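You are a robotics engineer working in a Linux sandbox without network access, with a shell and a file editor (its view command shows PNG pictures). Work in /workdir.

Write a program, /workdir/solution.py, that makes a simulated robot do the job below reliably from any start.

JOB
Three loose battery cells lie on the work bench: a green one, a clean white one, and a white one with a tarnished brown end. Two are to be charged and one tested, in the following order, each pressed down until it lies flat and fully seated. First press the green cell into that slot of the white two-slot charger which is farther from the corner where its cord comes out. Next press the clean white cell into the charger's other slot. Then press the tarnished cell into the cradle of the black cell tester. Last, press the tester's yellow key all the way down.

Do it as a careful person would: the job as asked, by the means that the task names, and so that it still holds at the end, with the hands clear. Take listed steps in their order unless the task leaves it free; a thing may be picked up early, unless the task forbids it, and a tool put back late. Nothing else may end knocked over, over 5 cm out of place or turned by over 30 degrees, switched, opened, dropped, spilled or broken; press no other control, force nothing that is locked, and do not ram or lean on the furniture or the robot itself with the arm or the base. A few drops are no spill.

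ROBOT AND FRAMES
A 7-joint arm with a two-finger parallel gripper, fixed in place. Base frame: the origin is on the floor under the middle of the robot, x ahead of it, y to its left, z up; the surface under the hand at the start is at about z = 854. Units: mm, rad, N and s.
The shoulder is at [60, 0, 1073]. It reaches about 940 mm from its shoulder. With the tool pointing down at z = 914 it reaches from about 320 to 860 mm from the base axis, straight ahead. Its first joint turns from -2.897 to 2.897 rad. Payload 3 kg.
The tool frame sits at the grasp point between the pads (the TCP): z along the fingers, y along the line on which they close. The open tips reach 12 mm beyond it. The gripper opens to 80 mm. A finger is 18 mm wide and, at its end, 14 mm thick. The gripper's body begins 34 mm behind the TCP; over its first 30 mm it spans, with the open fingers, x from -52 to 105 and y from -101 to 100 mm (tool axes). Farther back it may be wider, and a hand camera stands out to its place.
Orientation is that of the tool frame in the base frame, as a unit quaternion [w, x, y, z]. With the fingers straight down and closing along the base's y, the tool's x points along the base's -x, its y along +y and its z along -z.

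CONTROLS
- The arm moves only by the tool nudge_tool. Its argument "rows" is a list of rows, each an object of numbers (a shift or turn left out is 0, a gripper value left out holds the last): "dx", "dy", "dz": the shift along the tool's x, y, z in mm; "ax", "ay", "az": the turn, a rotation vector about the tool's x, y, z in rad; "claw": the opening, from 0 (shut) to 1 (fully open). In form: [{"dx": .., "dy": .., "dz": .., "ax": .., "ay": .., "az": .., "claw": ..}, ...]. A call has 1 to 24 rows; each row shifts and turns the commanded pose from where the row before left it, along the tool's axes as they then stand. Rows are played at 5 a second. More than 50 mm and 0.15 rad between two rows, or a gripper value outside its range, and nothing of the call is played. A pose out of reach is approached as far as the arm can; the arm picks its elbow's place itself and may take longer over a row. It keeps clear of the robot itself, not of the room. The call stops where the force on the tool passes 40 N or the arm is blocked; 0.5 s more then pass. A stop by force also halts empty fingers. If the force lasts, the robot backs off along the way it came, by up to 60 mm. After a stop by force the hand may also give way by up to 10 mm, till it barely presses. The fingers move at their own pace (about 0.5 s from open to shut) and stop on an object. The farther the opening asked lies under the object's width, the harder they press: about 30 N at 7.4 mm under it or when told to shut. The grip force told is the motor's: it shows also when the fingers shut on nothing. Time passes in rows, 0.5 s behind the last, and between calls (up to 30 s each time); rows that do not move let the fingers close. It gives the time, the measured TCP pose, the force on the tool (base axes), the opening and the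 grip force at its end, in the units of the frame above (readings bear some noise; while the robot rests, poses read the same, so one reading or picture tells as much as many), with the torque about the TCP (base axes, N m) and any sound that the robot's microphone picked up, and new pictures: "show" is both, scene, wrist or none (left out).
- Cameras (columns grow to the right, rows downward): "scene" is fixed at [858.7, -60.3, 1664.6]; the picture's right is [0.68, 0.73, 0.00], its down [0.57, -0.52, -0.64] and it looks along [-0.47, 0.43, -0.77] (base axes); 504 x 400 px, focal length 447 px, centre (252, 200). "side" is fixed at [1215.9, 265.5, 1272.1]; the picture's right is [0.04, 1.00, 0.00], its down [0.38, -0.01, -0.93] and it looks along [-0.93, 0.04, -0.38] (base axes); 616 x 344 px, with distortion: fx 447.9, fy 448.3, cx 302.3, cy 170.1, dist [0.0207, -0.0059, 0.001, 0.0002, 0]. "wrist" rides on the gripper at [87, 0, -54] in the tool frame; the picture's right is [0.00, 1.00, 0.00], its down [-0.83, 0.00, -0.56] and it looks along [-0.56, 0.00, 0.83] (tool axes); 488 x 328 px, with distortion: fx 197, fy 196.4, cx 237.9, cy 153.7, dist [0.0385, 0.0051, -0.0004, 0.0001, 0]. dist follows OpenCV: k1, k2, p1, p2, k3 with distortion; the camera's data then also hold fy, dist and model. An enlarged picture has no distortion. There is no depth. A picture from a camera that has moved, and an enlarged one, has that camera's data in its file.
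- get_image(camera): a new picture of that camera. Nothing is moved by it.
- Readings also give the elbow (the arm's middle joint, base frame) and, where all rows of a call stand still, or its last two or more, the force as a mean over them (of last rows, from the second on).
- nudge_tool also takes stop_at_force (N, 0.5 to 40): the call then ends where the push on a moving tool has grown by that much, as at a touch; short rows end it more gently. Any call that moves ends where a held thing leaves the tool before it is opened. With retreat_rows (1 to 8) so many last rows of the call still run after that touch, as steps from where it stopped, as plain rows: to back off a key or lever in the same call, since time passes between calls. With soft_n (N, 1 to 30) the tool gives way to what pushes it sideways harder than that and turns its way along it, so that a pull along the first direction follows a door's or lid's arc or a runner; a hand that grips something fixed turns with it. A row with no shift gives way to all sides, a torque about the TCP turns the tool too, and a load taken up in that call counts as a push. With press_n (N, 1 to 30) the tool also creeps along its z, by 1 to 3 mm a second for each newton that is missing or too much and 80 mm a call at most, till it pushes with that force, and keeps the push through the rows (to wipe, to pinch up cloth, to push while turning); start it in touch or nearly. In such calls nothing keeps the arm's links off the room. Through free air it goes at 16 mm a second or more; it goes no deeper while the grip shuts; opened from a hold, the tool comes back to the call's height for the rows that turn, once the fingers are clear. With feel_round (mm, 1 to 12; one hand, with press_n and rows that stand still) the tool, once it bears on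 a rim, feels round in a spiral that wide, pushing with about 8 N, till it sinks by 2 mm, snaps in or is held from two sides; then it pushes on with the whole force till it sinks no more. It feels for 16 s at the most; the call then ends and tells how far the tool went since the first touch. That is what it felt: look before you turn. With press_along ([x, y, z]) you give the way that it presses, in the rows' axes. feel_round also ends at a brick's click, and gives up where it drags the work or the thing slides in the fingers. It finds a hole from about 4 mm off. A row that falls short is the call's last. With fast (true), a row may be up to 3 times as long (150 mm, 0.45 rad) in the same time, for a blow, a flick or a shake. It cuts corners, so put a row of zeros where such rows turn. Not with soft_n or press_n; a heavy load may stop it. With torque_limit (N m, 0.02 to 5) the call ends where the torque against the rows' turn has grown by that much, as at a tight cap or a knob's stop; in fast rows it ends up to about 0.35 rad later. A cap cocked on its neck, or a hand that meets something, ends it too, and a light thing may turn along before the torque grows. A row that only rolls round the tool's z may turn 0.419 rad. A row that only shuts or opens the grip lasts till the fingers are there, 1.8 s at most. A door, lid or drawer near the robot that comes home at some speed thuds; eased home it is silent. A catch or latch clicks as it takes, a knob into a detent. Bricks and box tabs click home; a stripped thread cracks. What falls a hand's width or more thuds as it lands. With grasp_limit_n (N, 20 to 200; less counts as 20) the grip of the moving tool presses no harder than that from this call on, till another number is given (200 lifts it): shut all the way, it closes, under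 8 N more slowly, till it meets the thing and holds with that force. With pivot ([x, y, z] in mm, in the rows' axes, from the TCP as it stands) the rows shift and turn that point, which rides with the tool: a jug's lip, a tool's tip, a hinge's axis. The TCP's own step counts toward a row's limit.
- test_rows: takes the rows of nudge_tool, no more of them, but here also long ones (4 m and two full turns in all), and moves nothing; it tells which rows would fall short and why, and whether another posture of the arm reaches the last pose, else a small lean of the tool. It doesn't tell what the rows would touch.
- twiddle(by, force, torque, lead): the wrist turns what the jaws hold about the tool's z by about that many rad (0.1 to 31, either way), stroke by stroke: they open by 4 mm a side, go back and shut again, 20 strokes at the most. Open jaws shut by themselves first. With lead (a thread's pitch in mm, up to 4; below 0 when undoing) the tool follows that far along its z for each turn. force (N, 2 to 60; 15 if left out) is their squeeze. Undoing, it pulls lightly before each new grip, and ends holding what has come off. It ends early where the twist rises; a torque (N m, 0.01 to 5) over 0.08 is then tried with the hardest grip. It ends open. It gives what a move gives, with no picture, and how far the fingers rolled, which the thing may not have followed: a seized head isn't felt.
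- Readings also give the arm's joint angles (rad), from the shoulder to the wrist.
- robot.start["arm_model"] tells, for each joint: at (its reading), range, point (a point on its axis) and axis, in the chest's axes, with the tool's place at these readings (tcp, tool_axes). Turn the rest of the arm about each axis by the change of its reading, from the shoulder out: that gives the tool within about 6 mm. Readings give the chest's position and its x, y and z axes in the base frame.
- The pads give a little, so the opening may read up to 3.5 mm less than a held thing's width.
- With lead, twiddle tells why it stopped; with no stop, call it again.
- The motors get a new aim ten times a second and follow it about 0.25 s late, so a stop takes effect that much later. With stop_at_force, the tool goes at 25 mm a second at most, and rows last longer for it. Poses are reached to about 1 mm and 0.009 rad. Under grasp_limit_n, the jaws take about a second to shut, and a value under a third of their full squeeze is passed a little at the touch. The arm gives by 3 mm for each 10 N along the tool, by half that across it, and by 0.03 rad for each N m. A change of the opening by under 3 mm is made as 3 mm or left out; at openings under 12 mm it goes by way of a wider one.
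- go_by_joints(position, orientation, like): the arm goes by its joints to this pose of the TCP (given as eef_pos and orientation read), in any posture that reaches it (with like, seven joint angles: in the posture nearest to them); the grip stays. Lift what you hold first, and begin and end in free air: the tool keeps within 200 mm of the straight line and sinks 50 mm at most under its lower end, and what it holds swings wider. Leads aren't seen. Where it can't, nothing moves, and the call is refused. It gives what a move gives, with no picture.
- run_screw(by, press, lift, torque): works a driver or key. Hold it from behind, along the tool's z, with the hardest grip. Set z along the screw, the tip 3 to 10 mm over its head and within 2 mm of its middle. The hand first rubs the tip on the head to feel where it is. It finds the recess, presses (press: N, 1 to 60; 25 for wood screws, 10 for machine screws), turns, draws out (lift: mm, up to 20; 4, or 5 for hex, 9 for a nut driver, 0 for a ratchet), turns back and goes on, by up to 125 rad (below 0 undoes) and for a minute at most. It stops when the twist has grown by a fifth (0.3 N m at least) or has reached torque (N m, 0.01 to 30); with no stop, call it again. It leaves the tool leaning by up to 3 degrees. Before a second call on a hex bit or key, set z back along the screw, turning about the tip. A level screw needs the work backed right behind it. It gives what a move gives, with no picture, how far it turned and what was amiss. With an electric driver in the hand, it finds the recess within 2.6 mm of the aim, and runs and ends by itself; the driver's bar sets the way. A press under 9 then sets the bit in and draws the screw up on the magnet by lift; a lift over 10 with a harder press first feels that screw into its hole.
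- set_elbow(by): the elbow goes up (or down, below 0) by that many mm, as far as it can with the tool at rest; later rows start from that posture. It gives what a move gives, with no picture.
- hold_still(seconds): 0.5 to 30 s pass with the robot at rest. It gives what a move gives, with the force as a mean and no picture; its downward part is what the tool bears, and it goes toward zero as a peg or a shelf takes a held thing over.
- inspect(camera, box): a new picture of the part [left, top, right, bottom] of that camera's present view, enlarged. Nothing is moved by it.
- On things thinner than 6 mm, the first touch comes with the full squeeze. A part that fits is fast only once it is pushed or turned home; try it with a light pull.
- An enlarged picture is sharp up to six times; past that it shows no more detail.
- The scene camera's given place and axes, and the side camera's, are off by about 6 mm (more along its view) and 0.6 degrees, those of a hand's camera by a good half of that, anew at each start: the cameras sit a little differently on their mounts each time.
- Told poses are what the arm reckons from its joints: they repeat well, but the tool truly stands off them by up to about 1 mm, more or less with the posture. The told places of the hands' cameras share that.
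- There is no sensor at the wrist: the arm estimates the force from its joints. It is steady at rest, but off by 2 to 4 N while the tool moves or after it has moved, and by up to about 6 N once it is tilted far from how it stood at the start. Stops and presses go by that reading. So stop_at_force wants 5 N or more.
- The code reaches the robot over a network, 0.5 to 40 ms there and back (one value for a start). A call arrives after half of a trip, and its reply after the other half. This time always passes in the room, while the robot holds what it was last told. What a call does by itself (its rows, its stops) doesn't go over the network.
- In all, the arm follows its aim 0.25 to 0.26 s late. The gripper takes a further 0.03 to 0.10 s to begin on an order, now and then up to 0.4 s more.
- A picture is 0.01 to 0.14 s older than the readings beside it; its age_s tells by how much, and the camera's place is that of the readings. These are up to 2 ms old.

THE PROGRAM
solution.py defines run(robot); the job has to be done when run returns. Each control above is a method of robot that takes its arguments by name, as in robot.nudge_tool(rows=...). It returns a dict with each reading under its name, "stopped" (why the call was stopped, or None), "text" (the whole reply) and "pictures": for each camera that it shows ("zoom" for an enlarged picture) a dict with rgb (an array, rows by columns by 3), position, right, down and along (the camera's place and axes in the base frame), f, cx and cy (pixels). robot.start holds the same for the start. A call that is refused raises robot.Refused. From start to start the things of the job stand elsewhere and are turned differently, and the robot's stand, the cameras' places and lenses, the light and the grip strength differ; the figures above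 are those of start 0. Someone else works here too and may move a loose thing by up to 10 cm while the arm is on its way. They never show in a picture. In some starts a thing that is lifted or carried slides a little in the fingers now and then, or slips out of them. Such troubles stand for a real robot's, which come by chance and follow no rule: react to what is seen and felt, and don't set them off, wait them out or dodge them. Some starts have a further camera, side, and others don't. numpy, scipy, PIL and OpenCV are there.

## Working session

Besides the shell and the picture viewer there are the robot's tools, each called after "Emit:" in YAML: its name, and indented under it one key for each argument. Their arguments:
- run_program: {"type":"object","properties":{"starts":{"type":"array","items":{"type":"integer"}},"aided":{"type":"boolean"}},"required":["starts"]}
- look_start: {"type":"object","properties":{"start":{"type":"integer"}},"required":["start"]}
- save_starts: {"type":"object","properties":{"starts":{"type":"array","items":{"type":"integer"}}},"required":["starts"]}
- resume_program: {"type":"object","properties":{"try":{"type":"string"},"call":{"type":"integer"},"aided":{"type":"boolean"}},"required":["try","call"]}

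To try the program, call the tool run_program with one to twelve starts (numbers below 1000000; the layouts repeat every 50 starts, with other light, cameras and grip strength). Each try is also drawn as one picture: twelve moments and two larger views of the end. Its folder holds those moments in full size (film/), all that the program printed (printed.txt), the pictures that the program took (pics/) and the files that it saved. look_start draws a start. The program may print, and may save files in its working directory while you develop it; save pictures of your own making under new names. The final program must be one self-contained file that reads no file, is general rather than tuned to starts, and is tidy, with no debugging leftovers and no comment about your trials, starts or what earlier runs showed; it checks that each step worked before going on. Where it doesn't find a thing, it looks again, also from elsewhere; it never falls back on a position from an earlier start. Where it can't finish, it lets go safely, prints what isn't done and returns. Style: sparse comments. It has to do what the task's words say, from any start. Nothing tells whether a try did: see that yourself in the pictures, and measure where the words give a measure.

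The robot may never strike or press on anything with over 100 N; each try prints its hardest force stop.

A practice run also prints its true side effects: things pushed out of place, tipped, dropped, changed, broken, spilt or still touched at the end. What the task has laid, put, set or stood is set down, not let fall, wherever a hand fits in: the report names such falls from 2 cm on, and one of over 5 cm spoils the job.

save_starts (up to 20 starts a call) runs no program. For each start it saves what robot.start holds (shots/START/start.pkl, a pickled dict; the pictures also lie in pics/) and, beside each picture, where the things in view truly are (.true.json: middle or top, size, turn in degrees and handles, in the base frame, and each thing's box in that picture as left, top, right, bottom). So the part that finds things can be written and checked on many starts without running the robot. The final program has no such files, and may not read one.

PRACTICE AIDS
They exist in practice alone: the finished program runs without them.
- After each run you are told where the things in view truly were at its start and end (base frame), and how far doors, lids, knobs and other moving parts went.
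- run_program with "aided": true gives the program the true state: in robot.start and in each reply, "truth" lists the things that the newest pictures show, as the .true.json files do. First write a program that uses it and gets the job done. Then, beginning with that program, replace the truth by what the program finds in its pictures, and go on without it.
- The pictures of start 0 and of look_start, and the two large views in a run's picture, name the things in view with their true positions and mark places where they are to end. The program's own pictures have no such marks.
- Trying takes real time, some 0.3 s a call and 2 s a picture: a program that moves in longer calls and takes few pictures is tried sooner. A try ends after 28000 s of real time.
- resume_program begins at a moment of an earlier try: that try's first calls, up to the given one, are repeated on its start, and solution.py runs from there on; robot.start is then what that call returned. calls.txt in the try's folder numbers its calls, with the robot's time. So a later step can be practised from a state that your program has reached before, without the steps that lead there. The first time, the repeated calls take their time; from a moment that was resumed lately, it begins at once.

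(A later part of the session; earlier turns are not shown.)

Emit:
run_program:
  starts: [612341,88203,745107,150912,933318,47024,528831,264047,371502,809945,690036,115009]

```text
start 612341: the program ran to its end; ended at 213 s after 225 calls; force stops 0; side effects: none; picture: runs/037_start612341/film.png
truly, at the start (base frame, mm): rechargeable cell middle [386.0, 485.0, 863.0], turned 103.0 degrees; front charger bay top [512.0, 460.0, 882.0], turned -49.0 degrees; rechargeable cell middle [342.0, 174.0, 863.0], turned -65.0 degrees; back charger bay top [550.0, 493.0, 882.0], turned -49.0 degrees; tarnished cell middle [532.0, 105.0, 863.0], turned -119.0 degrees; tester cradle top [632.0, 285.0, 878.0], turned -49.0 degrees; cell tester test key middle [699.0, 300.0, 885.0], slid to -0.0 (shut 0.0, open 5.0); cell charger middle [545.0, 475.0, 878.0], turned -49.0 degrees; left work bench drawer middle [357.0, 359.0, 745.0], slid to 0.0 (shut 0.0, open 320.0); cell tester middle [662.0, 312.0, 876.0], turned -49.0 degrees; cell charger cord middle [517.0, 682.0, 870.0]
truly, at the end (base frame, mm): rechargeable cell middle [513.0, 460.0, 889.0], turned -49.0 degrees; front charger bay top [512.0, 460.0, 882.0], turned -49.0 degrees; rechargeable cell middle [550.0, 492.0, 889.0], turned -48.0 degrees; back charger bay top [550.0, 493.0, 882.0], turned -49.0 degrees; tarnished cell middle [632.0, 285.0, 885.0], turned -48.0 degrees; tester cradle top [633.0, 286.0, 878.0], turned -49.0 degrees; cell tester test key middle [700.0, 300.0, 885.0], slid to -0.0 (shut 0.0, open 5.0); cell tester middle [663.0, 312.0, 876.0], turned -49.0 degrees; stick lighter middle [776.0, 120.0, 867.0], turned -49.0 degrees; stick lighter trigger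 middle [760.0, 139.0, 885.0], slid to -0.0 (shut 0.0, open 5.0); candle snuffer middle [839.0, 170.0, 872.0], turned -49.0 degrees; cell tray middle [793.0, 466.0, 864.0], turned -49.0 degrees; cell charger middle [545.0, 475.0, 878.0], turned -49.0 degrees; wind-up lamp crank middle [966.0, 192.0, 911.0], turned to -0.0 degrees (shut 0.0, open 360.0); lantern door middle [890.0, 546.0, 947.0], turned to 0.0 degrees (shut 0.0, open 120.0); wind-up lamp middle [1048.0, 264.0, 998.0], turned -49.0 degrees
truly, parts that move: cell tester test key slides from 0 (shut) to 5 (open) mm: -0 at the start, -0 to 5 on the way, -0 at the end; left work bench drawer slides from 0 (shut) to 320 (open) mm: 0 at the start, 0 to 0 on the way, 0 at the end; lantern door turns from 0 (shut) to 120 (open) degrees: 0 at the start, 0 to 0 on the way, 0 at the end; lantern door turns from 0 (shut) to 120 (open) degrees: 0 at the start, 0 to 0 on the way, 0 at the end; stick lighter trigger slides from 0 (shut) to 5 (open) mm: -0 at the start, -0 to -0 on the way, -0 at the end; wind-up lamp crank turns from 0 (shut) to 360 (open) degrees: -0 at the start, -0 to -0 on the way, -0 at the end; lantern door turns from 0 (shut) to 120 (open) degrees: 0 at the start, 0 to 0 on the way, 0 at the end; middle work bench drawer slides from 0 (shut) to 320 (open) mm: 0 at the start, 0 to 0 on the way, 0 at the end

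start 88203: the program ran to its end; ended at 215 s after 221 calls; force stops 0; side effects: none; picture: runs/037_start88203/film.png
truly, at the start (base frame, mm): rechargeable cell middle [536.0, 93.0, 853.0], turned -46.0 degrees; front charger bay top [651.0, -14.0, 872.0], turned -94.0 degrees; rechargeable cell middle [343.0, -140.0, 853.0], turned 112.0 degrees; back charger bay top [701.0, -17.0, 872.0], turned -94.0 degrees; tarnished cell middle [330.0, -240.0, 853.0], turned 141.0 degrees; tester cradle top [612.0, -222.0, 868.0], turned -94.0 degrees; cell tester test key middle [670.0, -259.0, 875.0], slid to -0.0 (shut 0.0, open 5.0); cell tester middle [652.0, -224.0, 866.0], turned -94.0 degrees; stick lighter middle [598.0, -441.0, 857.0], turned -94.0 degrees; stick lighter trigger middle [599.0, -416.0, 875.0], slid to -0.0 (shut 0.0, open 5.0); cell charger middle [686.0, -26.0, 868.0], turned -94.0 degrees; left work bench drawer middle [470.0, 25.0, 735.0], slid to 0.0 (shut 0.0, open 320.0); candle snuffer middle [677.0, -450.0, 862.0], turned -94.0 degrees
truly, at the end (base frame, mm): rechargeable cell middle [652.0, -14.0, 879.0], turned -94.0 degrees; front charger bay top [651.0, -14.0, 872.0], turned -94.0 degrees; rechargeable cell middle [702.0, -17.0, 879.0], turned -93.0 degrees; back charger bay top [701.0, -17.0, 872.0], turned -94.0 degrees; tarnished cell middle [614.0, -221.0, 875.0], turned -93.0 degrees; tester cradle top [613.0, -221.0, 868.0], turned -94.0 degrees; cell tester test key middle [670.0, -258.0, 875.0], slid to -0.0 (shut 0.0, open 5.0); cell tester middle [653.0, -224.0, 866.0], turned -94.0 degrees; stick lighter middle [598.0, -441.0, 857.0], turned -94.0 degrees; stick lighter trigger middle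 [599.0, -416.0, 875.0], slid to -0.0 (shut 0.0, open 5.0); candle snuffer middle [677.0, -450.0, 862.0], turned -94.0 degrees; cell tray middle [854.0, -208.0, 854.0], turned -94.0 degrees; cell charger middle [686.0, -26.0, 868.0], turned -94.0 degrees; wind-up lamp crank middle [783.0, -524.0, 902.0], turned to -0.0 degrees (shut 0.0, open 360.0); lantern door middle [979.0, -220.0, 937.0], turned to 0.0 degrees (shut 0.0, open 120.0); wind-up lamp middle [892.0, -531.0, 989.0], turned -94.0 degrees
truly, parts that move: cell tester test key slides from 0 (shut) to 5 (open) mm: -0 at the start, -0 to 5 on the way, -0 at the end; stick lighter trigger slides from 0 (shut) to 5 (open) mm: -0 at the start, -0 to -0 on the way, -0 at the end; left work bench drawer slides from 0 (shut) to 320 (open) mm: 0 at the start, 0 to 0 on the way, 0 at the end; lantern door turns from 0 (shut) to 120 (open) degrees: 0 at the start, 0 to 0 on the way, 0 at the end; lantern door turns from 0 (shut) to 120 (open) degrees: 0 at the start, 0 to 0 on the way, 0 at the end; wind-up lamp crank turns from 0 (shut) to 360 (open) degrees: -0 at the start, -0 to -0 on the way, -0 at the end; middle work bench drawer slides from 0 (shut) to 320 (open) mm: 0 at the start, 0 to 0 on the way, 0 at the end; lantern door turns from 0 (shut) to 120 (open) degrees: 0 at the start, 0 to 0 on the way, 0 at the end

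start 745107: the program ran to its end; ended at 210 s after 219 calls; force stops 0; side effects: none; picture: runs/037_start745107/film.png
truly, at the start (base frame, mm): rechargeable cell middle [298.0, 351.0, 861.0], turned 125.0 degrees; front charger bay top [484.0, 467.0, 880.0], turned -48.0 degrees; rechargeable cell middle [296.0, 228.0, 861.0], turned 69.0 degrees; back charger bay top [521.0, 501.0, 880.0], turned -48.0 degrees; tarnished cell middle [475.0, 152.0, 861.0], turned -48.0 degrees; tester cradle top [606.0, 295.0, 876.0], turned -48.0 degrees; cell tester test key middle [673.0, 310.0, 883.0], slid to -0.0 (shut 0.0, open 5.0); cell tester middle [636.0, 321.0, 874.0], turned -48.0 degrees; cell charger middle [517.0, 483.0, 876.0], turned -48.0 degrees; left work bench drawer middle [330.0, 364.0, 743.0], slid to 0.0 (shut 0.0, open 320.0)
truly, at the end (base frame, mm): rechargeable cell middle [485.0, 467.0, 887.0], turned -47.0 degrees; front charger bay top [484.0, 466.0, 880.0], turned -48.0 degrees; rechargeable cell middle [522.0, 500.0, 887.0], turned -47.0 degrees; back charger bay top [521.0, 500.0, 880.0], turned -48.0 degrees; tarnished cell middle [607.0, 295.0, 883.0], turned -48.0 degrees; tester cradle top [606.0, 294.0, 876.0], turned -48.0 degrees; cell tester test key middle [672.0, 310.0, 884.0], slid to -0.0 (shut 0.0, open 5.0); cell tester middle [635.0, 321.0, 874.0], turned -48.0 degrees; stick lighter middle [753.0, 131.0, 865.0], turned -48.0 degrees; stick lighter trigger middle [737.0, 150.0, 883.0], slid to -0.0 (shut 0.0, open 5.0); candle snuffer middle [815.0, 182.0, 871.0], turned -48.0 degrees; cell tray middle [764.0, 478.0, 862.0], turned -48.0 degrees; cell charger middle [517.0, 482.0, 876.0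], turned -48.0 degrees; wind-up lamp crank middle [942.0, 207.0, 910.0], turned to -0.0 degrees (shut 0.0, open 360.0); lantern door middle [860.0, 559.0, 945.0], turned to 0.0 degrees (shut 0.0, open 120.0); wind-up lamp middle [1023.0, 280.0, 997.0], turned -48.0 degrees
truly, parts that move: cell tester test key slides from 0 (shut) to 5 (open) mm: -0 at the start, -0 to 5 on the way, -0 at the end; left work bench drawer slides from 0 (shut) to 320 (open) mm: 0 at the start, 0 to 0 on the way, 0 at the end; lantern door turns from 0 (shut) to 120 (open) degrees: 0 at the start, 0 to 0 on the way, 0 at the end; lantern door turns from 0 (shut) to 120 (open) degrees: 0 at the start, 0 to 0 on the way, 0 at the end; stick lighter trigger slides from 0 (shut) to 5 (open) mm: -0 at the start, -0 to -0 on the way, -0 at the end; wind-up lamp crank turns from 0 (shut) to 360 (open) degrees: -0 at the start, -0 to -0 on the way, -0 at the end; middle work bench drawer slides from 0 (shut) to 320 (open) mm: 0 at the start, 0 to 0 on the way, 0 at the end; lantern door turns from 0 (shut) to 120 (open) degrees: 0 at the start, 0 to 0 on the way, 0 at the end

start 150912: the program ran to its end; ended at 207 s after 219 calls; force stops 1, the hardest at 40 N; side effects: none; picture: runs/037_start150912/film.png
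truly, at the start (base frame, mm): rechargeable cell middle [438.0, 546.0, 863.0], turned 82.0 degrees; front charger bay top [477.0, 458.0, 882.0], turned -44.0 degrees; rechargeable cell middle [357.0, 200.0, 863.0], turned 159.0 degrees; back charger bay top [512.0, 494.0, 882.0], turned -44.0 degrees; tarnished cell middle [644.0, 170.0, 863.0], turned -2.0 degrees; tester cradle top [611.0, 294.0, 878.0], turned -44.0 degrees; cell tester test key middle [677.0, 314.0, 885.0], slid to -0.0 (shut 0.0, open 5.0); cell charger middle [509.0, 476.0, 878.0], turned -44.0 degrees; left work bench drawer middle [331.0, 344.0, 745.0], slid to 0.0 (shut 0.0, open 320.0); cell tester middle [639.0, 323.0, 876.0], turned -44.0 degrees
truly, at the end (base frame, mm): rechargeable cell middle [477.0, 457.0, 889.0], turned -43.0 degrees; front charger bay top [477.0, 457.0, 882.0], turned -44.0 degrees; rechargeable cell middle [513.0, 494.0, 890.0], turned -43.0 degrees; back charger bay top [512.0, 493.0, 882.0], turned -44.0 degrees; tarnished cell middle [612.0, 294.0, 885.0], turned -43.0 degrees; tester cradle top [613.0, 295.0, 878.0], turned -44.0 degrees; cell tester test key middle [678.0, 315.0, 886.0], slid to -0.0 (shut 0.0, open 5.0); cell tester middle [640.0, 324.0, 876.0], turned -44.0 degrees; stick lighter middle [770.0, 142.0, 867.0], turned -44.0 degrees; stick lighter trigger middle [752.0, 159.0, 885.0], slid to -0.0 (shut 0.0, open 5.0); candle snuffer middle [828.0, 197.0, 873.0], turned -44.0 degrees; cell tray middle [756.0, 488.0, 864.0], turned -44.0 degrees; cell charger middle [509.0, 475.0, 878.0], turned -44.0 degrees; wind-up lamp crank middle [952.0, 230.0, 912.0], turned to -0.0 degrees (shut 0.0, open 360.0); wind-up lamp middle [1028.0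, 309.0, 999.0], turned -44.0 degrees; walnut middle [928.0, 50.0, 876.0], turned -134.0 degrees
truly, parts that move: cell tester test key slides from 0 (shut) to 5 (open) mm: -0 at the start, -0 to 5 on the way, -0 at the end; left work bench drawer slides from 0 (shut) to 320 (open) mm: 0 at the start, 0 to 0 on the way, 0 at the end; lantern door turns from 0 (shut) to 120 (open) degrees: 0 at the start, 0 to 0 on the way, 0 at the end; lantern door turns from 0 (shut) to 120 (open) degrees: 0 at the start, 0 to 0 on the way, 0 at the end; stick lighter trigger slides from 0 (shut) to 5 (open) mm: -0 at the start, -0 to -0 on the way, -0 at the end; wind-up lamp crank turns from 0 (shut) to 360 (open) degrees: -0 at the start, -0 to -0 on the way, -0 at the end; lantern door turns from 0 (shut) to 120 (open) degrees: 0 at the start, 0 to 0 on the way, 0 at the end; middle work bench drawer slides from 0 (shut) to 320 (open) mm: 0 at the start, 0 to 0 on the way, 0 at the end

start 933318: the program ran to its end; ended at 213 s after 222 calls; force stops 0; side effects: none; picture: runs/037_start933318/film.png
truly, at the start (base frame, mm): rechargeable cell middle [291.0, 373.0, 853.0], turned 62.0 degrees; front charger bay top [477.0, 454.0, 872.0], turned -47.0 degrees; rechargeable cell middle [422.0, 233.0, 853.0], turned 79.0 degrees; back charger bay top [513.0, 488.0, 872.0], turned -47.0 degrees; tarnished cell middle [532.0, 208.0, 853.0], turned -135.0 degrees; tester cradle top [602.0, 284.0, 868.0], turned -47.0 degrees; cell tester test key middle [668.0, 301.0, 875.0], slid to -0.0 (shut 0.0, open 5.0); cell tester middle [631.0, 311.0, 866.0], turned -47.0 degrees; cell charger middle [509.0, 470.0, 868.0], turned -47.0 degrees; left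 work bench drawer middle [325.0, 348.0, 734.0], slid to 0.0 (shut 0.0, open 320.0); stick lighter middle [753.0, 123.0, 857.0], turned -47.0 degrees; stick lighter trigger middle [735.0, 141.0, 875.0], slid to -0.0 (shut 0.0, open 5.0)
truly, at the end (base frame, mm): rechargeable cell middle [475.0, 453.0, 879.0], turned -47.0 degrees; front charger bay top [476.0, 454.0, 872.0], turned -47.0 degrees; rechargeable cell middle [513.0, 488.0, 879.0], turned -47.0 degrees; back charger bay top [512.0, 488.0, 872.0], turned -47.0 degrees; tarnished cell middle [601.0, 283.0, 875.0], turned -46.0 degrees; tester cradle top [601.0, 283.0, 868.0], turned -47.0 degrees; cell tester test key middle [668.0, 300.0, 875.0], slid to -0.0 (shut 0.0, open 5.0); cell tester middle [631.0, 311.0, 866.0], turned -47.0 degrees; stick lighter middle [753.0, 123.0, 857.0], turned -47.0 degrees; stick lighter trigger middle [735.0, 141.0, 875.0], slid to -0.0 (shut 0.0, open 5.0); candle snuffer middle [813.0, 175.0, 862.0], turned -47.0 degrees; cell tray middle [757.0, 470.0, 854.0], turned -47.0 degrees; cell charger middle [508.0, 470.0, 868.0], turned -47.0 degrees; wind-up lamp crank middle [939.0, 202.0, 901.0], turned to -0.0 degrees (shut 0.0, open 360.0); lantern door middle [851.0, 553.0, 937.0], turned to 0.0 degrees (shut 0.0, open 120.0); wind-up lamp middle [1019.0, 277.0, 988.0], turned -47.0 degrees
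truly, parts that move: cell tester test key slides from 0 (shut) to 5 (open) mm: -0 at the start, -0 to 5 on the way, -0 at the end; left work bench drawer slides from 0 (shut) to 320 (open) mm: 0 at the start, 0 to 0 on the way, 0 at the end; stick lighter trigger slides from 0 (shut) to 5 (open) mm: -0 at the start, -0 to -0 on the way, -0 at the end; lantern door turns from 0 (shut) to 120 (open) degrees: 0 at the start, 0 to 0 on the way, 0 at the end; lantern door turns from 0 (shut) to 120 (open) degrees: 0 at the start, 0 to 0 on the way, 0 at the end; wind-up lamp crank turns from 0 (shut) to 360 (open) degrees: -0 at the start, -0 to -0 on the way, -0 at the end; lantern door turns from 0 (shut) to 120 (open) degrees: 0 at the start, 0 to 0 on the way, 0 at the end; middle work bench drawer slides from 0 (shut) to 320 (open) mm: 0 at the start, 0 to 0 on the way, 0 at the end

start 47024: the program ran to its end; ended at 208 s after 219 calls; force stops 0; side effects: none; picture: runs/037_start47024/film.png
truly, at the start (base frame, mm): rechargeable cell middle [463.0, 108.0, 848.0], turned -132.0 degrees; front charger bay top [639.0, -72.0, 867.0], turned -96.0 degrees; rechargeable cell middle [301.0, -212.0, 848.0], turned 9.0 degrees; back charger bay top [689.0, -77.0, 867.0], turned -96.0 degrees; tarnished cell middle [284.0, -376.0, 848.0], turned -136.0 degrees; tester cradle top [591.0, -278.0, 863.0], turned -96.0 degrees; cell tester test key middle [647.0, -317.0, 870.0], slid to -0.0 (shut 0.0, open 5.0); cell tester middle [631.0, -282.0, 861.0], turned -96.0 degrees; cell charger middle [673.0, -86.0, 863.0], turned -96.0 degrees; stick lighter middle [567.0, -497.0, 852.0], turned -96.0 degrees; stick lighter trigger middle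 [570.0, -472.0, 870.0], slid to -0.0 (shut 0.0, open 5.0); left work bench drawer middle [460.0, -25.0, 730.0], slid to 0.0 (shut 0.0, open 320.0); candle snuffer middle [646.0, -509.0, 857.0], turned -96.0 degrees
truly, at the end (base frame, mm): rechargeable cell middle [638.0, -72.0, 874.0], turned -96.0 degrees; front charger bay top [639.0, -72.0, 867.0], turned -96.0 degrees; rechargeable cell middle [689.0, -78.0, 874.0], turned -96.0 degrees; back charger bay top [688.0, -78.0, 867.0], turned -96.0 degrees; tarnished cell middle [592.0, -278.0, 870.0], turned -96.0 degrees; tester cradle top [591.0, -278.0, 863.0], turned -96.0 degrees; cell tester test key middle [647.0, -317.0, 870.0], slid to -0.0 (shut 0.0, open 5.0); cell tester middle [631.0, -282.0, 861.0], turned -96.0 degrees; stick lighter middle [567.0, -497.0, 852.0], turned -96.0 degrees; stick lighter trigger middle [570.0, -472.0, 870.0], slid to -0.0 (shut 0.0, open 5.0); candle snuffer middle [646.0, -509.0, 857.0], turned -96.0 degrees; cell tray middle [833.0, -275.0, 849.0], turned -96.0 degrees; cell charger middle [672.0, -86.0, 863.0], turned -96.0 degrees; wind-up lamp crank middle [748.0, -587.0, 896.0], turned to -0.0 degrees (shut 0.0, open 360.0); lantern door middle [957.0, -292.0, 932.0], turned to 0.0 degrees (shut 0.0, open 120.0); wind-up lamp middle [857.0, -599.0, 983.0], turned -96.0 degrees
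truly, parts that move: cell tester test key slides from 0 (shut) to 5 (open) mm: -0 at the start, -0 to 5 on the way, -0 at the end; stick lighter trigger slides from 0 (shut) to 5 (open) mm: -0 at the start, -0 to -0 on the way, -0 at the end; left work bench drawer slides from 0 (shut) to 320 (open) mm: 0 at the start, 0 to 0 on the way, 0 at the end; lantern door turns from 0 (shut) to 120 (open) degrees: 0 at the start, 0 to 0 on the way, 0 at the end; lantern door turns from 0 (shut) to 120 (open) degrees: 0 at the start, 0 to 0 on the way, 0 at the end; wind-up lamp crank turns from 0 (shut) to 360 (open) degrees: -0 at the start, -0 to -0 on the way, -0 at the end; lantern door turns from 0 (shut) to 120 (open) degrees: 0 at the start, 0 to 0 on the way, 0 at the end; middle work bench drawer slides from 0 (shut) to 320 (open) mm: 0 at the start, 0 to 0 on the way, 0 at the end

start 528831: the program ran to its end; ended at 205 s after 210 calls; force stops 1, the hardest at 40 N; side effects: none; picture: runs/037_start528831/film.png
truly, at the start (base frame, mm): rechargeable cell middle [289.0, 251.0, 855.0], turned -165.0 degrees; front charger bay top [448.0, 479.0, 874.0], turned -48.0 degrees; rechargeable cell middle [337.0, 182.0, 855.0], turned 33.0 degrees; back charger bay top [485.0, 512.0, 874.0], turned -48.0 degrees; tarnished cell middle [403.0, 56.0, 855.0], turned 70.0 degrees; tester cradle top [572.0, 307.0, 870.0], turned -48.0 degrees; cell tester test key middle [638.0, 323.0, 877.0], slid to -0.0 (shut 0.0, open 5.0); stick lighter trigger middle [703.0, 163.0, 877.0], slid to -0.0 (shut 0.0, open 5.0); stick lighter middle [720.0, 145.0, 859.0], turned -48.0 degrees; middle work bench drawer middle [637.0, 1.0, 737.0], slid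 to 0.0 (shut 0.0, open 320.0); walnut middle [872.0, 43.0, 868.0], turned -137.0 degrees; candle snuffer middle [782.0, 196.0, 864.0], turned -48.0 degrees
truly, at the end (base frame, mm): rechargeable cell middle [449.0, 479.0, 881.0], turned -47.0 degrees; front charger bay top [449.0, 479.0, 874.0], turned -48.0 degrees; rechargeable cell middle [486.0, 513.0, 881.0], turned -48.0 degrees; back charger bay top [485.0, 512.0, 874.0], turned -48.0 degrees; tarnished cell middle [571.0, 308.0, 877.0], turned -47.0 degrees; tester cradle top [572.0, 308.0, 870.0], turned -48.0 degrees; cell tester test key middle [639.0, 324.0, 877.0], slid to -0.0 (shut 0.0, open 5.0); cell tester middle [602.0, 335.0, 868.0], turned -48.0 degrees; stick lighter middle [720.0, 145.0, 859.0], turned -48.0 degrees; stick lighter trigger middle [703.0, 163.0, 877.0], slid to -0.0 (shut 0.0, open 5.0); candle snuffer middle [782.0, 196.0, 864.0], turned -48.0 degrees; cell tray middle [728.0, 491.0, 856.0], turned -48.0 degrees; cell charger middle [481.0, 495.0, 870.0], turned -48.0 degrees; wind-up lamp crank middle [908.0, 222.0, 903.0], turned to -0.0 degrees (shut 0.0, open 360.0); lantern door middle [824.0, 573.0, 939.0], turned to 0.0 degrees (shut 0.0, open 120.0); wind-up lamp middle [989.0, 296.0, 990.0], turned -48.0 degrees
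truly, parts that move: cell tester test key slides from 0 (shut) to 5 (open) mm: -0 at the start, -0 to 5 on the way, -0 at the end; stick lighter trigger slides from 0 (shut) to 5 (open) mm: -0 at the start, -0 to -0 on the way, -0 at the end; middle work bench drawer slides from 0 (shut) to 320 (open) mm: 0 at the start, 0 to 0 on the way, 0 at the end; lantern door turns from 0 (shut) to 120 (open) degrees: 0 at the start, 0 to 0 on the way, 0 at the end; lantern door turns from 0 (shut) to 120 (open) degrees: 0 at the start, 0 to 0 on the way, 0 at the end; left work bench drawer slides from 0 (shut) to 320 (open) mm: 0 at the start, 0 to 0 on the way, 0 at the end; wind-up lamp crank turns from 0 (shut) to 360 (open) degrees: -0 at the start, -0 to -0 on the way, -0 at the end; lantern door turns from 0 (shut) to 120 (open) degrees: 0 at the start, 0 to 0 on the way, 0 at the end

start 264047: the program ran to its end; ended at 218 s after 231 calls; force stops 0; side effects: none; picture: runs/037_start264047/film.png
truly, at the start (base frame, mm): rechargeable cell middle [13.0, 414.0, 853.0], turned -108.0 degrees; front charger bay top [18.0, 709.0, 872.0], turned -2.0 degrees; rechargeable cell middle [163.0, 398.0, 853.0], turned 42.0 degrees; back charger bay top [20.0, 759.0, 872.0], turned -2.0 degrees; tarnished cell middle [263.0, 474.0, 853.0], turned -143.0 degrees; tester cradle top [227.0, 677.0, 868.0], turned -2.0 degrees; cell tester test key middle [262.0, 736.0, 875.0], slid to -0.0 (shut 0.0, open 5.0); stick lighter trigger middle [422.0, 670.0, 875.0], slid to -0.0 (shut 0.0, open 5.0); stick lighter middle [447.0, 669.0, 857.0], turned -2.0 degrees
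truly, at the end (base frame, mm): rechargeable cell middle [18.0, 709.0, 879.0], turned -2.0 degrees; front charger bay top [18.0, 709.0, 872.0], turned -2.0 degrees; rechargeable cell middle [19.0, 760.0, 879.0], turned -2.0 degrees; back charger bay top [20.0, 759.0, 872.0], turned -2.0 degrees; tarnished cell middle [226.0, 678.0, 875.0], turned -2.0 degrees; tester cradle top [226.0, 677.0, 868.0], turned -2.0 degrees; cell tester test key middle [262.0, 736.0, 875.0], slid to -0.0 (shut 0.0, open 5.0); cell tester middle [228.0, 717.0, 866.0], turned -2.0 degrees; stick lighter middle [447.0, 669.0, 857.0], turned -2.0 degrees; stick lighter trigger middle [422.0, 670.0, 875.0], slid to -0.0 (shut 0.0, open 5.0); candle snuffer middle [453.0, 749.0, 863.0], turned -2.0 degrees; cell tray middle [205.0, 918.0, 854.0], turned -2.0 degrees; cell charger middle [29.0, 744.0, 868.0], turned -2.0 degrees; wind-up lamp crank middle [523.0, 857.0, 902.0], turned to -0.0 degrees (shut 0.0, open 360.0); lantern door middle [213.0, 1043.0, 937.0], turned to 0.0 degrees (shut 0.0, open 120.0); wind-up lamp middle [527.0, 967.0, 989.0], turned -2.0 degrees
truly, parts that move: cell tester test key slides from 0 (shut) to 5 (open) mm: -0 at the start, -0 to 5 on the way, -0 at the end; stick lighter trigger slides from 0 (shut) to 5 (open) mm: -0 at the start, -0 to -0 on the way, -0 at the end; lantern door turns from 0 (shut) to 120 (open) degrees: 0 at the start, 0 to 0 on the way, 0 at the end; lantern door turns from 0 (shut) to 120 (open) degrees: 0 at the start, 0 to 0 on the way, 0 at the end; left work bench drawer slides from 0 (shut) to 320 (open) mm: 0 at the start, 0 to 0 on the way, 0 at the end; wind-up lamp crank turns from 0 (shut) to 360 (open) degrees: -0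 at the start, -0 to -0 on the way, -0 at the end; lantern door turns from 0 (shut) to 120 (open) degrees: 0 at the start, 0 to 0 on the way, 0 at the end; middle work bench drawer slides from 0 (shut) to 320 (open) mm: 0 at the start, 0 to 0 on the way, 0 at the end

start 371502: the program ran to its end; ended at 208 s after 222 calls; force stops 0; side effects: none; picture: runs/037_start371502/film.png
truly, at the start (base frame, mm): rechargeable cell middle [483.0, 296.0, 855.0], turned 155.0 degrees; front charger bay top [636.0, 64.0, 874.0], turned -89.0 degrees; rechargeable cell middle [397.0, -97.0, 855.0], turned -94.0 degrees; back charger bay top [686.0, 65.0, 874.0], turned -89.0 degrees; tarnished cell middle [543.0, -151.0, 855.0], turned 94.0 degrees; tester cradle top [616.0, -147.0, 870.0], turned -89.0 degrees; cell tester test key middle [677.0, -178.0, 877.0], slid to -0.0 (shut 0.0, open 5.0)
truly, at the end (base frame, mm): rechargeable cell middle [635.0, 63.0, 881.0], turned -88.0 degrees; front charger bay top [636.0, 63.0, 874.0], turned -89.0 degrees; rechargeable cell middle [687.0, 64.0, 881.0], turned -88.0 degrees; back charger bay top [686.0, 64.0, 874.0], turned -89.0 degrees; tarnished cell middle [616.0, -148.0, 877.0], turned -88.0 degrees; tester cradle top [616.0, -148.0, 870.0], turned -89.0 degrees; cell tester test key middle [677.0, -179.0, 878.0], slid to -0.0 (shut 0.0, open 5.0); cell tester middle [656.0, -147.0, 868.0], turned -89.0 degrees; stick lighter middle [621.0, -367.0, 859.0], turned -89.0 degrees; stick lighter trigger middle [621.0, -342.0, 877.0], slid to -0.0 (shut 0.0, open 5.0); candle snuffer middle [701.0, -368.0, 865.0], turned -89.0 degrees; cell tray middle [855.0, -111.0, 856.0], turned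 -89.0 degrees; cell charger middle [671.0, 54.0, 870.0], turned -89.0 degrees; wind-up lamp crank middle [813.0, -432.0, 904.0], turned to -0.0 degrees (shut 0.0, open 360.0); lantern door middle [981.0, -112.0, 939.0], turned to 0.0 degrees (shut 0.0, open 120.0); wind-up lamp middle [923.0, -430.0, 991.0], turned -89.0 degrees
truly, parts that move: cell tester test key slides from 0 (shut) to 5 (open) mm: -0 at the start, -0 to 5 on the way, -0 at the end; lantern door turns from 0 (shut) to 120 (open) degrees: 0 at the start, 0 to 0 on the way, 0 at the end; lantern door turns from 0 (shut) to 120 (open) degrees: 0 at the start, 0 to 0 on the way, 0 at the end; left work bench drawer slides from 0 (shut) to 320 (open) mm: 0 at the start, 0 to 0 on the way, 0 at the end; stick lighter trigger slides from 0 (shut) to 5 (open) mm: -0 at the start, -0 to -0 on the way, -0 at the end; wind-up lamp crank turns from 0 (shut) to 360 (open) degrees: -0 at the start, -0 to -0 on the way, -0 at the end; lantern door turns from 0 (shut) to 120 (open) degrees: 0 at the start, 0 to 0 on the way, 0 at the end; middle work bench drawer slides from 0 (shut) to 320 (open) mm: 0 at the start, 0 to 0 on the way, 0 at the end

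start 809945: the program ran to its end; ended at 217 s after 231 calls; force stops 0; side effects: none; picture: runs/037_start809945/film.png
truly, at the start (base frame, mm): rechargeable cell middle [462.0, 517.0, 858.0], turned 23.0 degrees; front charger bay top [521.0, 475.0, 877.0], turned -45.0 degrees; rechargeable cell middle [355.0, 181.0, 858.0], turned 2.0 degrees; back charger bay top [556.0, 510.0, 877.0], turned -45.0 degrees; tarnished cell middle [503.0, 150.0, 858.0], turned -5.0 degrees; tester cradle top [653.0, 309.0, 873.0], turned -45.0 degrees; cell tester test key middle [718.0, 328.0, 880.0], slid to -0.0 (shut 0.0, open 5.0); cell charger middle [553.0, 492.0, 873.0], turned -45.0 degrees; left work bench drawer middle [373.0, 363.0, 740.0], slid to 0.0 (shut 0.0, open 320.0)
truly, at the end (base frame, mm): rechargeable cell middle [523.0, 474.0, 884.0], turned -44.0 degrees; front charger bay top [523.0, 474.0, 877.0], turned -44.0 degrees; rechargeable cell middle [558.0, 510.0, 884.0], turned -44.0 degrees; back charger bay top [558.0, 510.0, 877.0], turned -44.0 degrees; tarnished cell middle [654.0, 309.0, 880.0], turned -44.0 degrees; tester cradle top [653.0, 309.0, 873.0], turned -45.0 degrees; cell tester test key middle [719.0, 328.0, 880.0], slid to -0.0 (shut 0.0, open 5.0); cell tester middle [682.0, 337.0, 871.0], turned -45.0 degrees; stick lighter middle [809.0, 154.0, 862.0], turned -45.0 degrees; stick lighter trigger middle [791.0, 172.0, 880.0], slid to -0.0 (shut 0.0, open 5.0); candle snuffer middle [868.0, 209.0, 867.0], turned -45.0 degrees; cell tray middle [800.0, 501.0, 859.0], turned -45.0 degrees; cell charger middle [554.0, 492.0, 873.0], turned -44.0 degrees; wind-up lamp crank middle [993.0, 240.0,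 906.0], turned to -0.0 degrees (shut 0.0, open 360.0); wind-up lamp middle [1070.0, 318.0, 993.0], turned -45.0 degrees; lantern door middle [771.0, 707.0, 942.0], turned to 0.0 degrees (shut 0.0, open 120.0)
truly, parts that move: cell tester test key slides from 0 (shut) to 5 (open) mm: -0 at the start, -0 to 5 on the way, -0 at the end; left work bench drawer slides from 0 (shut) to 320 (open) mm: 0 at the start, 0 to 0 on the way, 0 at the end; lantern door turns from 0 (shut) to 120 (open) degrees: 0 at the start, 0 to 0 on the way, 0 at the end; lantern door turns from 0 (shut) to 120 (open) degrees: 0 at the start, 0 to 0 on the way, 0 at the end; stick lighter trigger slides from 0 (shut) to 5 (open) mm: -0 at the start, -0 to -0 on the way, -0 at the end; wind-up lamp crank turns from 0 (shut) to 360 (open) degrees: -0 at the start, -0 to -0 on the way, -0 at the end; lantern door turns from 0 (shut) to 120 (open) degrees: 0 at the start, 0 to 0 on the way, 0 at the end; middle work bench drawer slides from 0 (shut) to 320 (open) mm: 0 at the start, 0 to 0 on the way, 0 at the end

start 690036: the program ran to its end; ended at 209 s after 214 calls; force stops 0; side effects: none; picture: runs/037_start690036/film.png
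truly, at the start (base frame, mm): rechargeable cell middle [260.0, 280.0, 852.0], turned -148.0 degrees; front charger bay top [460.0, 492.0, 871.0], turned -46.0 degrees; rechargeable cell middle [351.0, 153.0, 852.0], turned 42.0 degrees; back charger bay top [496.0, 526.0, 871.0], turned -46.0 degrees; tarnished cell middle [545.0, 85.0, 852.0], turned -74.0 degrees; tester cradle top [587.0, 323.0, 867.0], turned -46.0 degrees; cell tester test key middle [653.0, 341.0, 874.0], slid to -0.0 (shut 0.0, open 5.0); stick lighter trigger middle [722.0, 182.0, 874.0], slid to -0.0 (shut 0.0, open 5.0); stick lighter middle [739.0, 164.0, 856.0], turned -46.0 degrees
truly, at the end (base frame, mm): rechargeable cell middle [461.0, 492.0, 878.0], turned -46.0 degrees; front charger bay top [460.0, 491.0, 871.0], turned -46.0 degrees; rechargeable cell middle [497.0, 526.0, 878.0], turned -46.0 degrees; back charger bay top [496.0, 526.0, 871.0], turned -46.0 degrees; tarnished cell middle [588.0, 323.0, 873.0], turned -46.0 degrees; tester cradle top [588.0, 323.0, 867.0], turned -46.0 degrees; cell tester test key middle [654.0, 341.0, 874.0], slid to -0.0 (shut 0.0, open 5.0); cell tester middle [616.0, 351.0, 865.0], turned -46.0 degrees; stick lighter middle [739.0, 164.0, 856.0], turned -46.0 degrees; stick lighter trigger middle [722.0, 182.0, 874.0], slid to -0.0 (shut 0.0, open 5.0); candle snuffer middle [799.0, 217.0, 861.0], turned -46.0 degrees; cell tray middle [739.0, 511.0, 853.0], turned -46.0 degrees; cell charger middle [492.0, 508.0, 867.0], turned -46.0 degrees; wind-up lamp crank middle [925.0, 246.0, 900.0], turned to -0.0 degrees (shut 0.0, open 360.0); lantern door middle [832.0, 595.0, 936.0], turned to 0.0 degrees (shut 0.0, open 120.0); wind-up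 lamp middle [1004.0, 322.0, 987.0], turned -46.0 degrees
truly, parts that move: cell tester test key slides from 0 (shut) to 5 (open) mm: -0 at the start, -0 to 5 on the way, -0 at the end; stick lighter trigger slides from 0 (shut) to 5 (open) mm: -0 at the start, -0 to -0 on the way, -0 at the end; lantern door turns from 0 (shut) to 120 (open) degrees: 0 at the start, 0 to 0 on the way, 0 at the end; lantern door turns from 0 (shut) to 120 (open) degrees: 0 at the start, 0 to 0 on the way, 0 at the end; left work bench drawer slides from 0 (shut) to 320 (open) mm: 0 at the start, 0 to 0 on the way, 0 at the end; wind-up lamp crank turns from 0 (shut) to 360 (open) degrees: -0 at the start, -0 to -0 on the way, -0 at the end; lantern door turns from 0 (shut) to 120 (open) degrees: 0 at the start, 0 to 0 on the way, 0 at the end; middle work bench drawer slides from 0 (shut) to 320 (open) mm: 0 at the start, 0 to 0 on the way, 0 at the end

start 115009: the program ran to its end; ended at 209 s after 220 calls; force stops 0; side effects: none; picture: runs/037_start115009/film.png
truly, at the start (base frame, mm): rechargeable cell middle [506.0, 352.0, 849.0], turned 143.0 degrees; front charger bay top [495.0, 461.0, 868.0], turned -44.0 degrees; rechargeable cell middle [478.0, 287.0, 849.0], turned 12.0 degrees; back charger bay top [530.0, 497.0, 868.0], turned -44.0 degrees; tarnished cell middle [566.0, 164.0, 849.0], turned 60.0 degrees; tester cradle top [629.0, 297.0, 864.0], turned -44.0 degrees; cell tester test key middle [694.0, 317.0, 871.0], slid to -0.0 (shut 0.0, open 5.0); cell charger middle [527.0, 479.0, 864.0], turned -44.0 degrees
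truly, at the end (base frame, mm): rechargeable cell middle [495.0, 461.0, 875.0], turned -44.0 degrees; front charger bay top [495.0, 461.0, 868.0], turned -44.0 degrees; rechargeable cell middle [530.0, 496.0, 875.0], turned -44.0 degrees; back charger bay top [530.0, 497.0, 868.0], turned -44.0 degrees; tarnished cell middle [629.0, 298.0, 871.0], turned -44.0 degrees; tester cradle top [629.0, 297.0, 864.0], turned -44.0 degrees; cell tester test key middle [694.0, 318.0, 871.0], slid to -0.0 (shut 0.0, open 5.0); cell tester middle [657.0, 326.0, 862.0], turned -44.0 degrees; stick lighter middle [787.0, 144.0, 853.0], turned -44.0 degrees; stick lighter trigger middle [769.0, 162.0, 871.0], slid to -0.0 (shut 0.0, open 5.0); candle snuffer middle [845.0, 200.0, 858.0], turned -44.0 degrees; cell tray middle [774.0, 491.0, 850.0], turned -44.0 degrees; cell charger middle [527.0, 479.0, 864.0], turned -44.0 degrees; wind-up lamp crank middle [970.0, 233.0, 898.0], turned to -0.0 degrees (shut 0.0, open 360.0); lantern door middle [864.0, 579.0, 933.0], turned to 0.0 degrees (shut 0.0, open 120.0); wind-up lamp middle [1046.0, 312.0, 985.0], turned -44.0 degrees
truly, parts that move: cell tester test key slides from 0 (shut) to 5 (open) mm: -0 at the start, -0 to 5 on the way, -0 at the end; lantern door turns from 0 (shut) to 120 (open) degrees: 0 at the start, 0 to 0 on the way, 0 at the end; lantern door turns from 0 (shut) to 120 (open) degrees: 0 at the start, 0 to 0 on the way, 0 at the end; left work bench drawer slides from 0 (shut) to 320 (open) mm: 0 at the start, 0 to 0 on the way, 0 at the end; stick lighter trigger slides from 0 (shut) to 5 (open) mm: -0 at the start, -0 to -0 on the way, -0 at the end; wind-up lamp crank turns from 0 (shut) to 360 (open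) degrees: -0 at the start, -0 to -0 on the way, -0 at the end; lantern door turns from 0 (shut) to 120 (open) degrees: 0 at the start, 0 to 0 on the way, 0 at the end; middle work bench drawer slides from 0 (shut) to 320 (open) mm: 0 at the start, 0 to 0 on the way, 0 at the end
```

```bash
cd /workdir && cmp solution.py dev/final_b.py && echo same && wc -l solution.py && ls -d runs/037_* && ls runs/037_start150912 && grep -n "open(\|truth\|#" solution.py | head -40
```

```text
same
1075 solution.py
runs/037_start115009
runs/037_start150912
runs/037_start264047
runs/037_start371502
runs/037_start47024
runs/037_start528831
runs/037_start612341
runs/037_start690036
runs/037_start745107
runs/037_start809945
runs/037_start88203
runs/037_start933318
calls.txt
film
film.png
pics
printed.txt
solution.py
116:# ---------------------------------------------------------------- pictures
208:# ---------------------------------------------------------------- charger and tester
231:    grain = np.random.default_rng(0).normal(0, 3, plan.rgb.shape)  # keeps blank areas from matching
303:# ---------------------------------------------------------------- cells
457:    edges = ((slope_y + 1j * slope_z) ** 2).mean(-1)  # squaring drops the sign of the contrast
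475:# ---------------------------------------------------------------- arm
695:# ---------------------------------------------------------------- the job
721:        self.bench = NOMINAL_BENCH  # as the hand camera sees it
722:        self.site = None  # the charger's frame, as first measured
735:    # -------- looking
746:        if self.site is not None:  # tall things stand behind the devices
883:    # -------- handling
1040:    # -------- setbacks
```

View /workdir/runs/037_start150912/film.png

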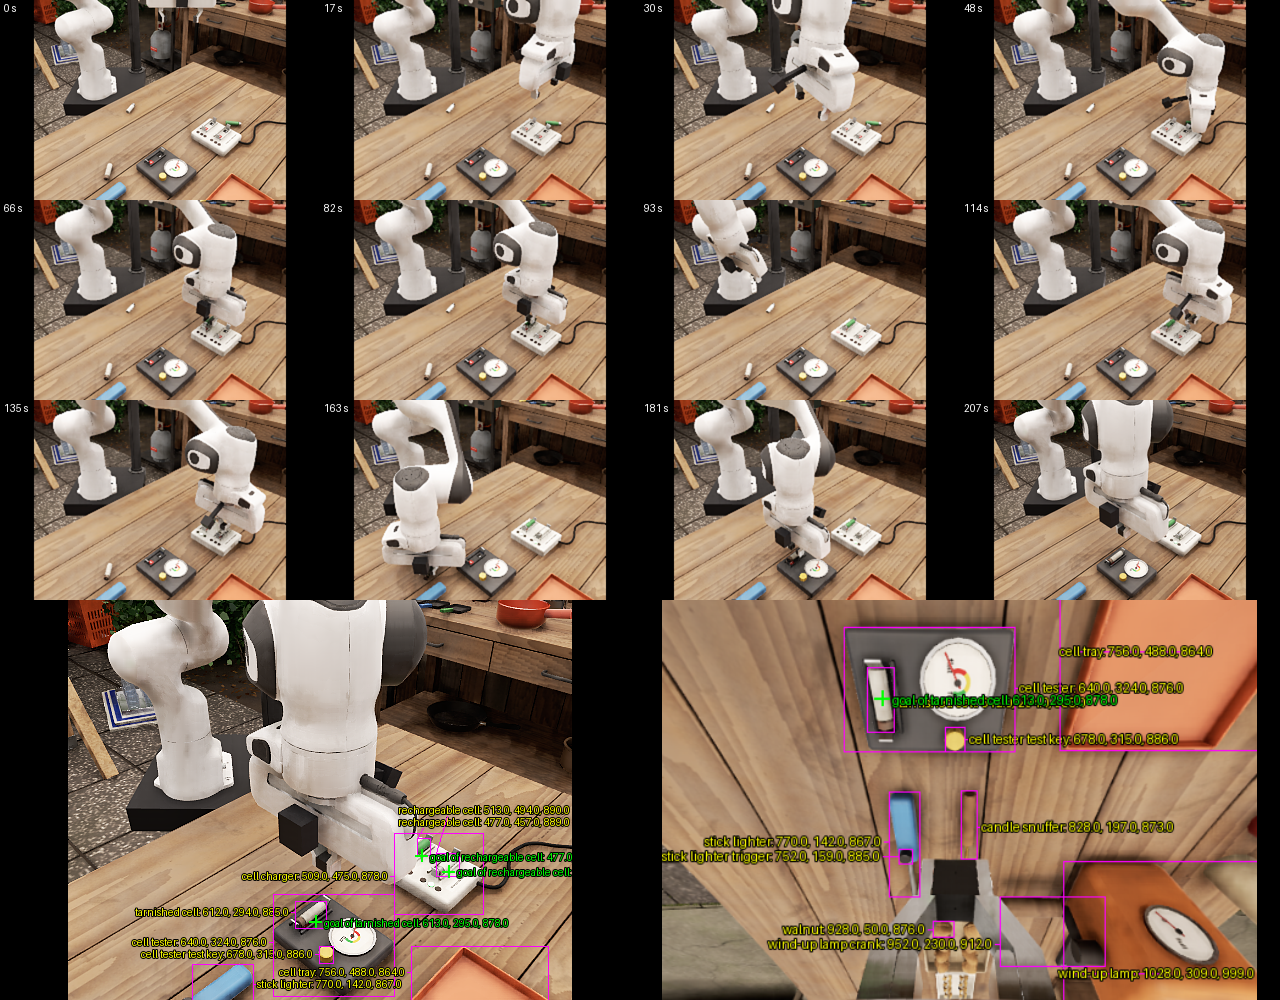

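```bash
cd /workdir/runs/037_start150912 && cat printed.txt && ls pics | grep png && cut -c1-170 calls.txt | sed -n 1,140p
```

```text
000_scene.png
000_side.png
000_wrist.png
004_wrist.png
009_zoom.png
013_zoom.png
018_zoom.png
023_zoom.png
027_zoom.png
032_zoom.png
036_zoom.png
041_wrist.png
045_zoom.png
050_wrist.png
052_zoom.png
057_wrist.png
072_zoom.png
077_zoom.png
080_zoom.png
087_zoom.png
114_zoom.png
119_wrist.png
121_zoom.png
126_wrist.png
136_zoom.png
141_zoom.png
144_zoom.png
151_zoom.png
177_zoom.png
181_wrist.png
183_zoom.png
188_wrist.png
197_zoom.png
201_zoom.png
205_zoom.png
212_zoom.png
234_zoom.png
238_zoom.png
1 0.7 s test_rows
2 3.0 s nudge_tool
3 4.1 s hold_still
4 4.1 s get_image
5 4.4 s test_rows
6 5.7 s nudge_tool
7 6.8 s hold_still
8 6.8 s inspect
9 6.9 s test_rows
10 8.8 s nudge_tool
11 9.8 s hold_still
12 9.9 s inspect
13 9.9 s test_rows
14 11.5 s nudge_tool
15 12.5 s hold_still
16 12.5 s inspect
17 12.6 s test_rows
18 15.7 s nudge_tool
19 16.7 s hold_still
20 16.8 s inspect
21 16.8 s test_rows
22 18.4 s nudge_tool
23 19.4 s hold_still
24 19.4 s inspect
25 19.5 s test_rows
26 22.8 s nudge_tool
27 23.9 s hold_still
28 23.9 s inspect
29 23.9 s test_rows
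30 25.5 s nudge_tool
31 26.5 s hold_still
32 26.5 s inspect
33 27.4 s test_rows
34 29.8 s nudge_tool
35 30.8 s hold_still
36 30.8 s get_image
37 31.1 s test_rows
38 32.4 s nudge_tool
39 33.5 s hold_still
40 33.5 s inspect
41 33.8 s test_rows
42 36.3 s nudge_tool
43 37.3 s hold_still
44 37.4 s get_image
45 38.8 s hold_still
46 38.9 s inspect
47 38.9 s test_rows
48 41.0 s nudge_tool
49 42.1 s hold_still
50 42.1 s get_image
51 43.3 s nudge_tool
52 45.1 s nudge_tool
53 46.1 s nudge_tool
54 47.0 s nudge_tool
55 47.9 s nudge_tool
56 48.9 s nudge_tool
57 49.8 s nudge_tool
58 50.9 s nudge_tool
59 51.7 s nudge_tool
60 52.4 s nudge_tool
61 53.5 s nudge_tool
62 54.6 s hold_still
63 54.6 s inspect
64 56.1 s nudge_tool
65 60.5 s nudge_tool
66 61.5 s hold_still
67 61.5 s inspect
68 62.9 s nudge_tool
69 63.9 s hold_still
70 64.0 s inspect
71 65.3 s nudge_tool
72 66.2 s nudge_tool
73 67.2 s nudge_tool
74 68.3 s nudge_tool
75 69.3 s hold_still
76 69.4 s inspect
77 70.3 s nudge_tool
78 71.3 s nudge_tool
79 72.2 s nudge_tool
80 73.3 s nudge_tool
81 74.5 s nudge_tool
82 75.4 s nudge_tool
83 76.5 s nudge_tool
84 77.2 s nudge_tool
85 78.0 s nudge_tool
86 79.1 s nudge_tool
87 80.0 s nudge_tool
88 81.0 s nudge_tool
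89 81.9 s nudge_tool
90 82.8 s nudge_tool
91 83.8 s nudge_tool
92 84.7 s nudge_tool
93 85.6 s nudge_tool
94 86.7 s nudge_tool
95 87.5 s nudge_tool
96 87.5 s test_rows
97 88.8 s nudge_tool
98 89.8 s hold_still
99 89.9 s inspect
100 90.2 s test_rows
101 92.7 s nudge_tool
102 93.8 s hold_still
103 93.8 s get_image
104 95.4 s hold_still
105 95.4 s inspect
106 95.5 s test_rows
107 97.2 s nudge_tool
108 98.2 s hold_still
109 98.2 s get_image
110 99.4 s nudge_tool
111 100.1 s nudge_tool
112 100.9 s nudge_tool
113 102.8 s nudge_tool
114 103.7 s nudge_tool
115 104.8 s nudge_tool
116 106.0 s nudge_tool
117 107.0 s hold_still
118 107.0 s inspect
119 108.6 s nudge_tool
120 113.7 s nudge_tool
121 114.7 s hold_still
122 114.8 s inspect
123 116.1 s nudge_tool
124 117.2 s hold_still
125 117.2 s inspect
126 118.5 s nudge_tool
127 119.5 s nudge_tool
128 120.4 s nudge_tool
129 121.5 s nudge_tool
130 122.5 s hold_still
131 122.6 s inspect
132 123.5 s nudge_tool
133 124.5 s nudge_tool
134 125.4 s nudge_tool
135 126.3 s nudge_tool
136 127.6 s nudge_tool
137 128.7 s nudge_tool
138 129.7 s nudge_tool
139 130.8 s nudge_tool
140 131.5 s nudge_tool
```

```bash
cd /workdir/runs/037_start150912 && python3 -c "
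from PIL import Image
ims=[Image.open('pics/%s_zoom.png'%n).convert('RGB') for n in ('177','234','238')]
ims=[i.resize((int(i.width*480/i.height),480)) for i in ims]
o=Image.new('RGB',(sum(i.width for i in ims),480));x=0
for i in ims:o.paste(i,(x,0));x+=i.width
o.save('/tmp/endcheck.png')"
```

```text
(no output)
```

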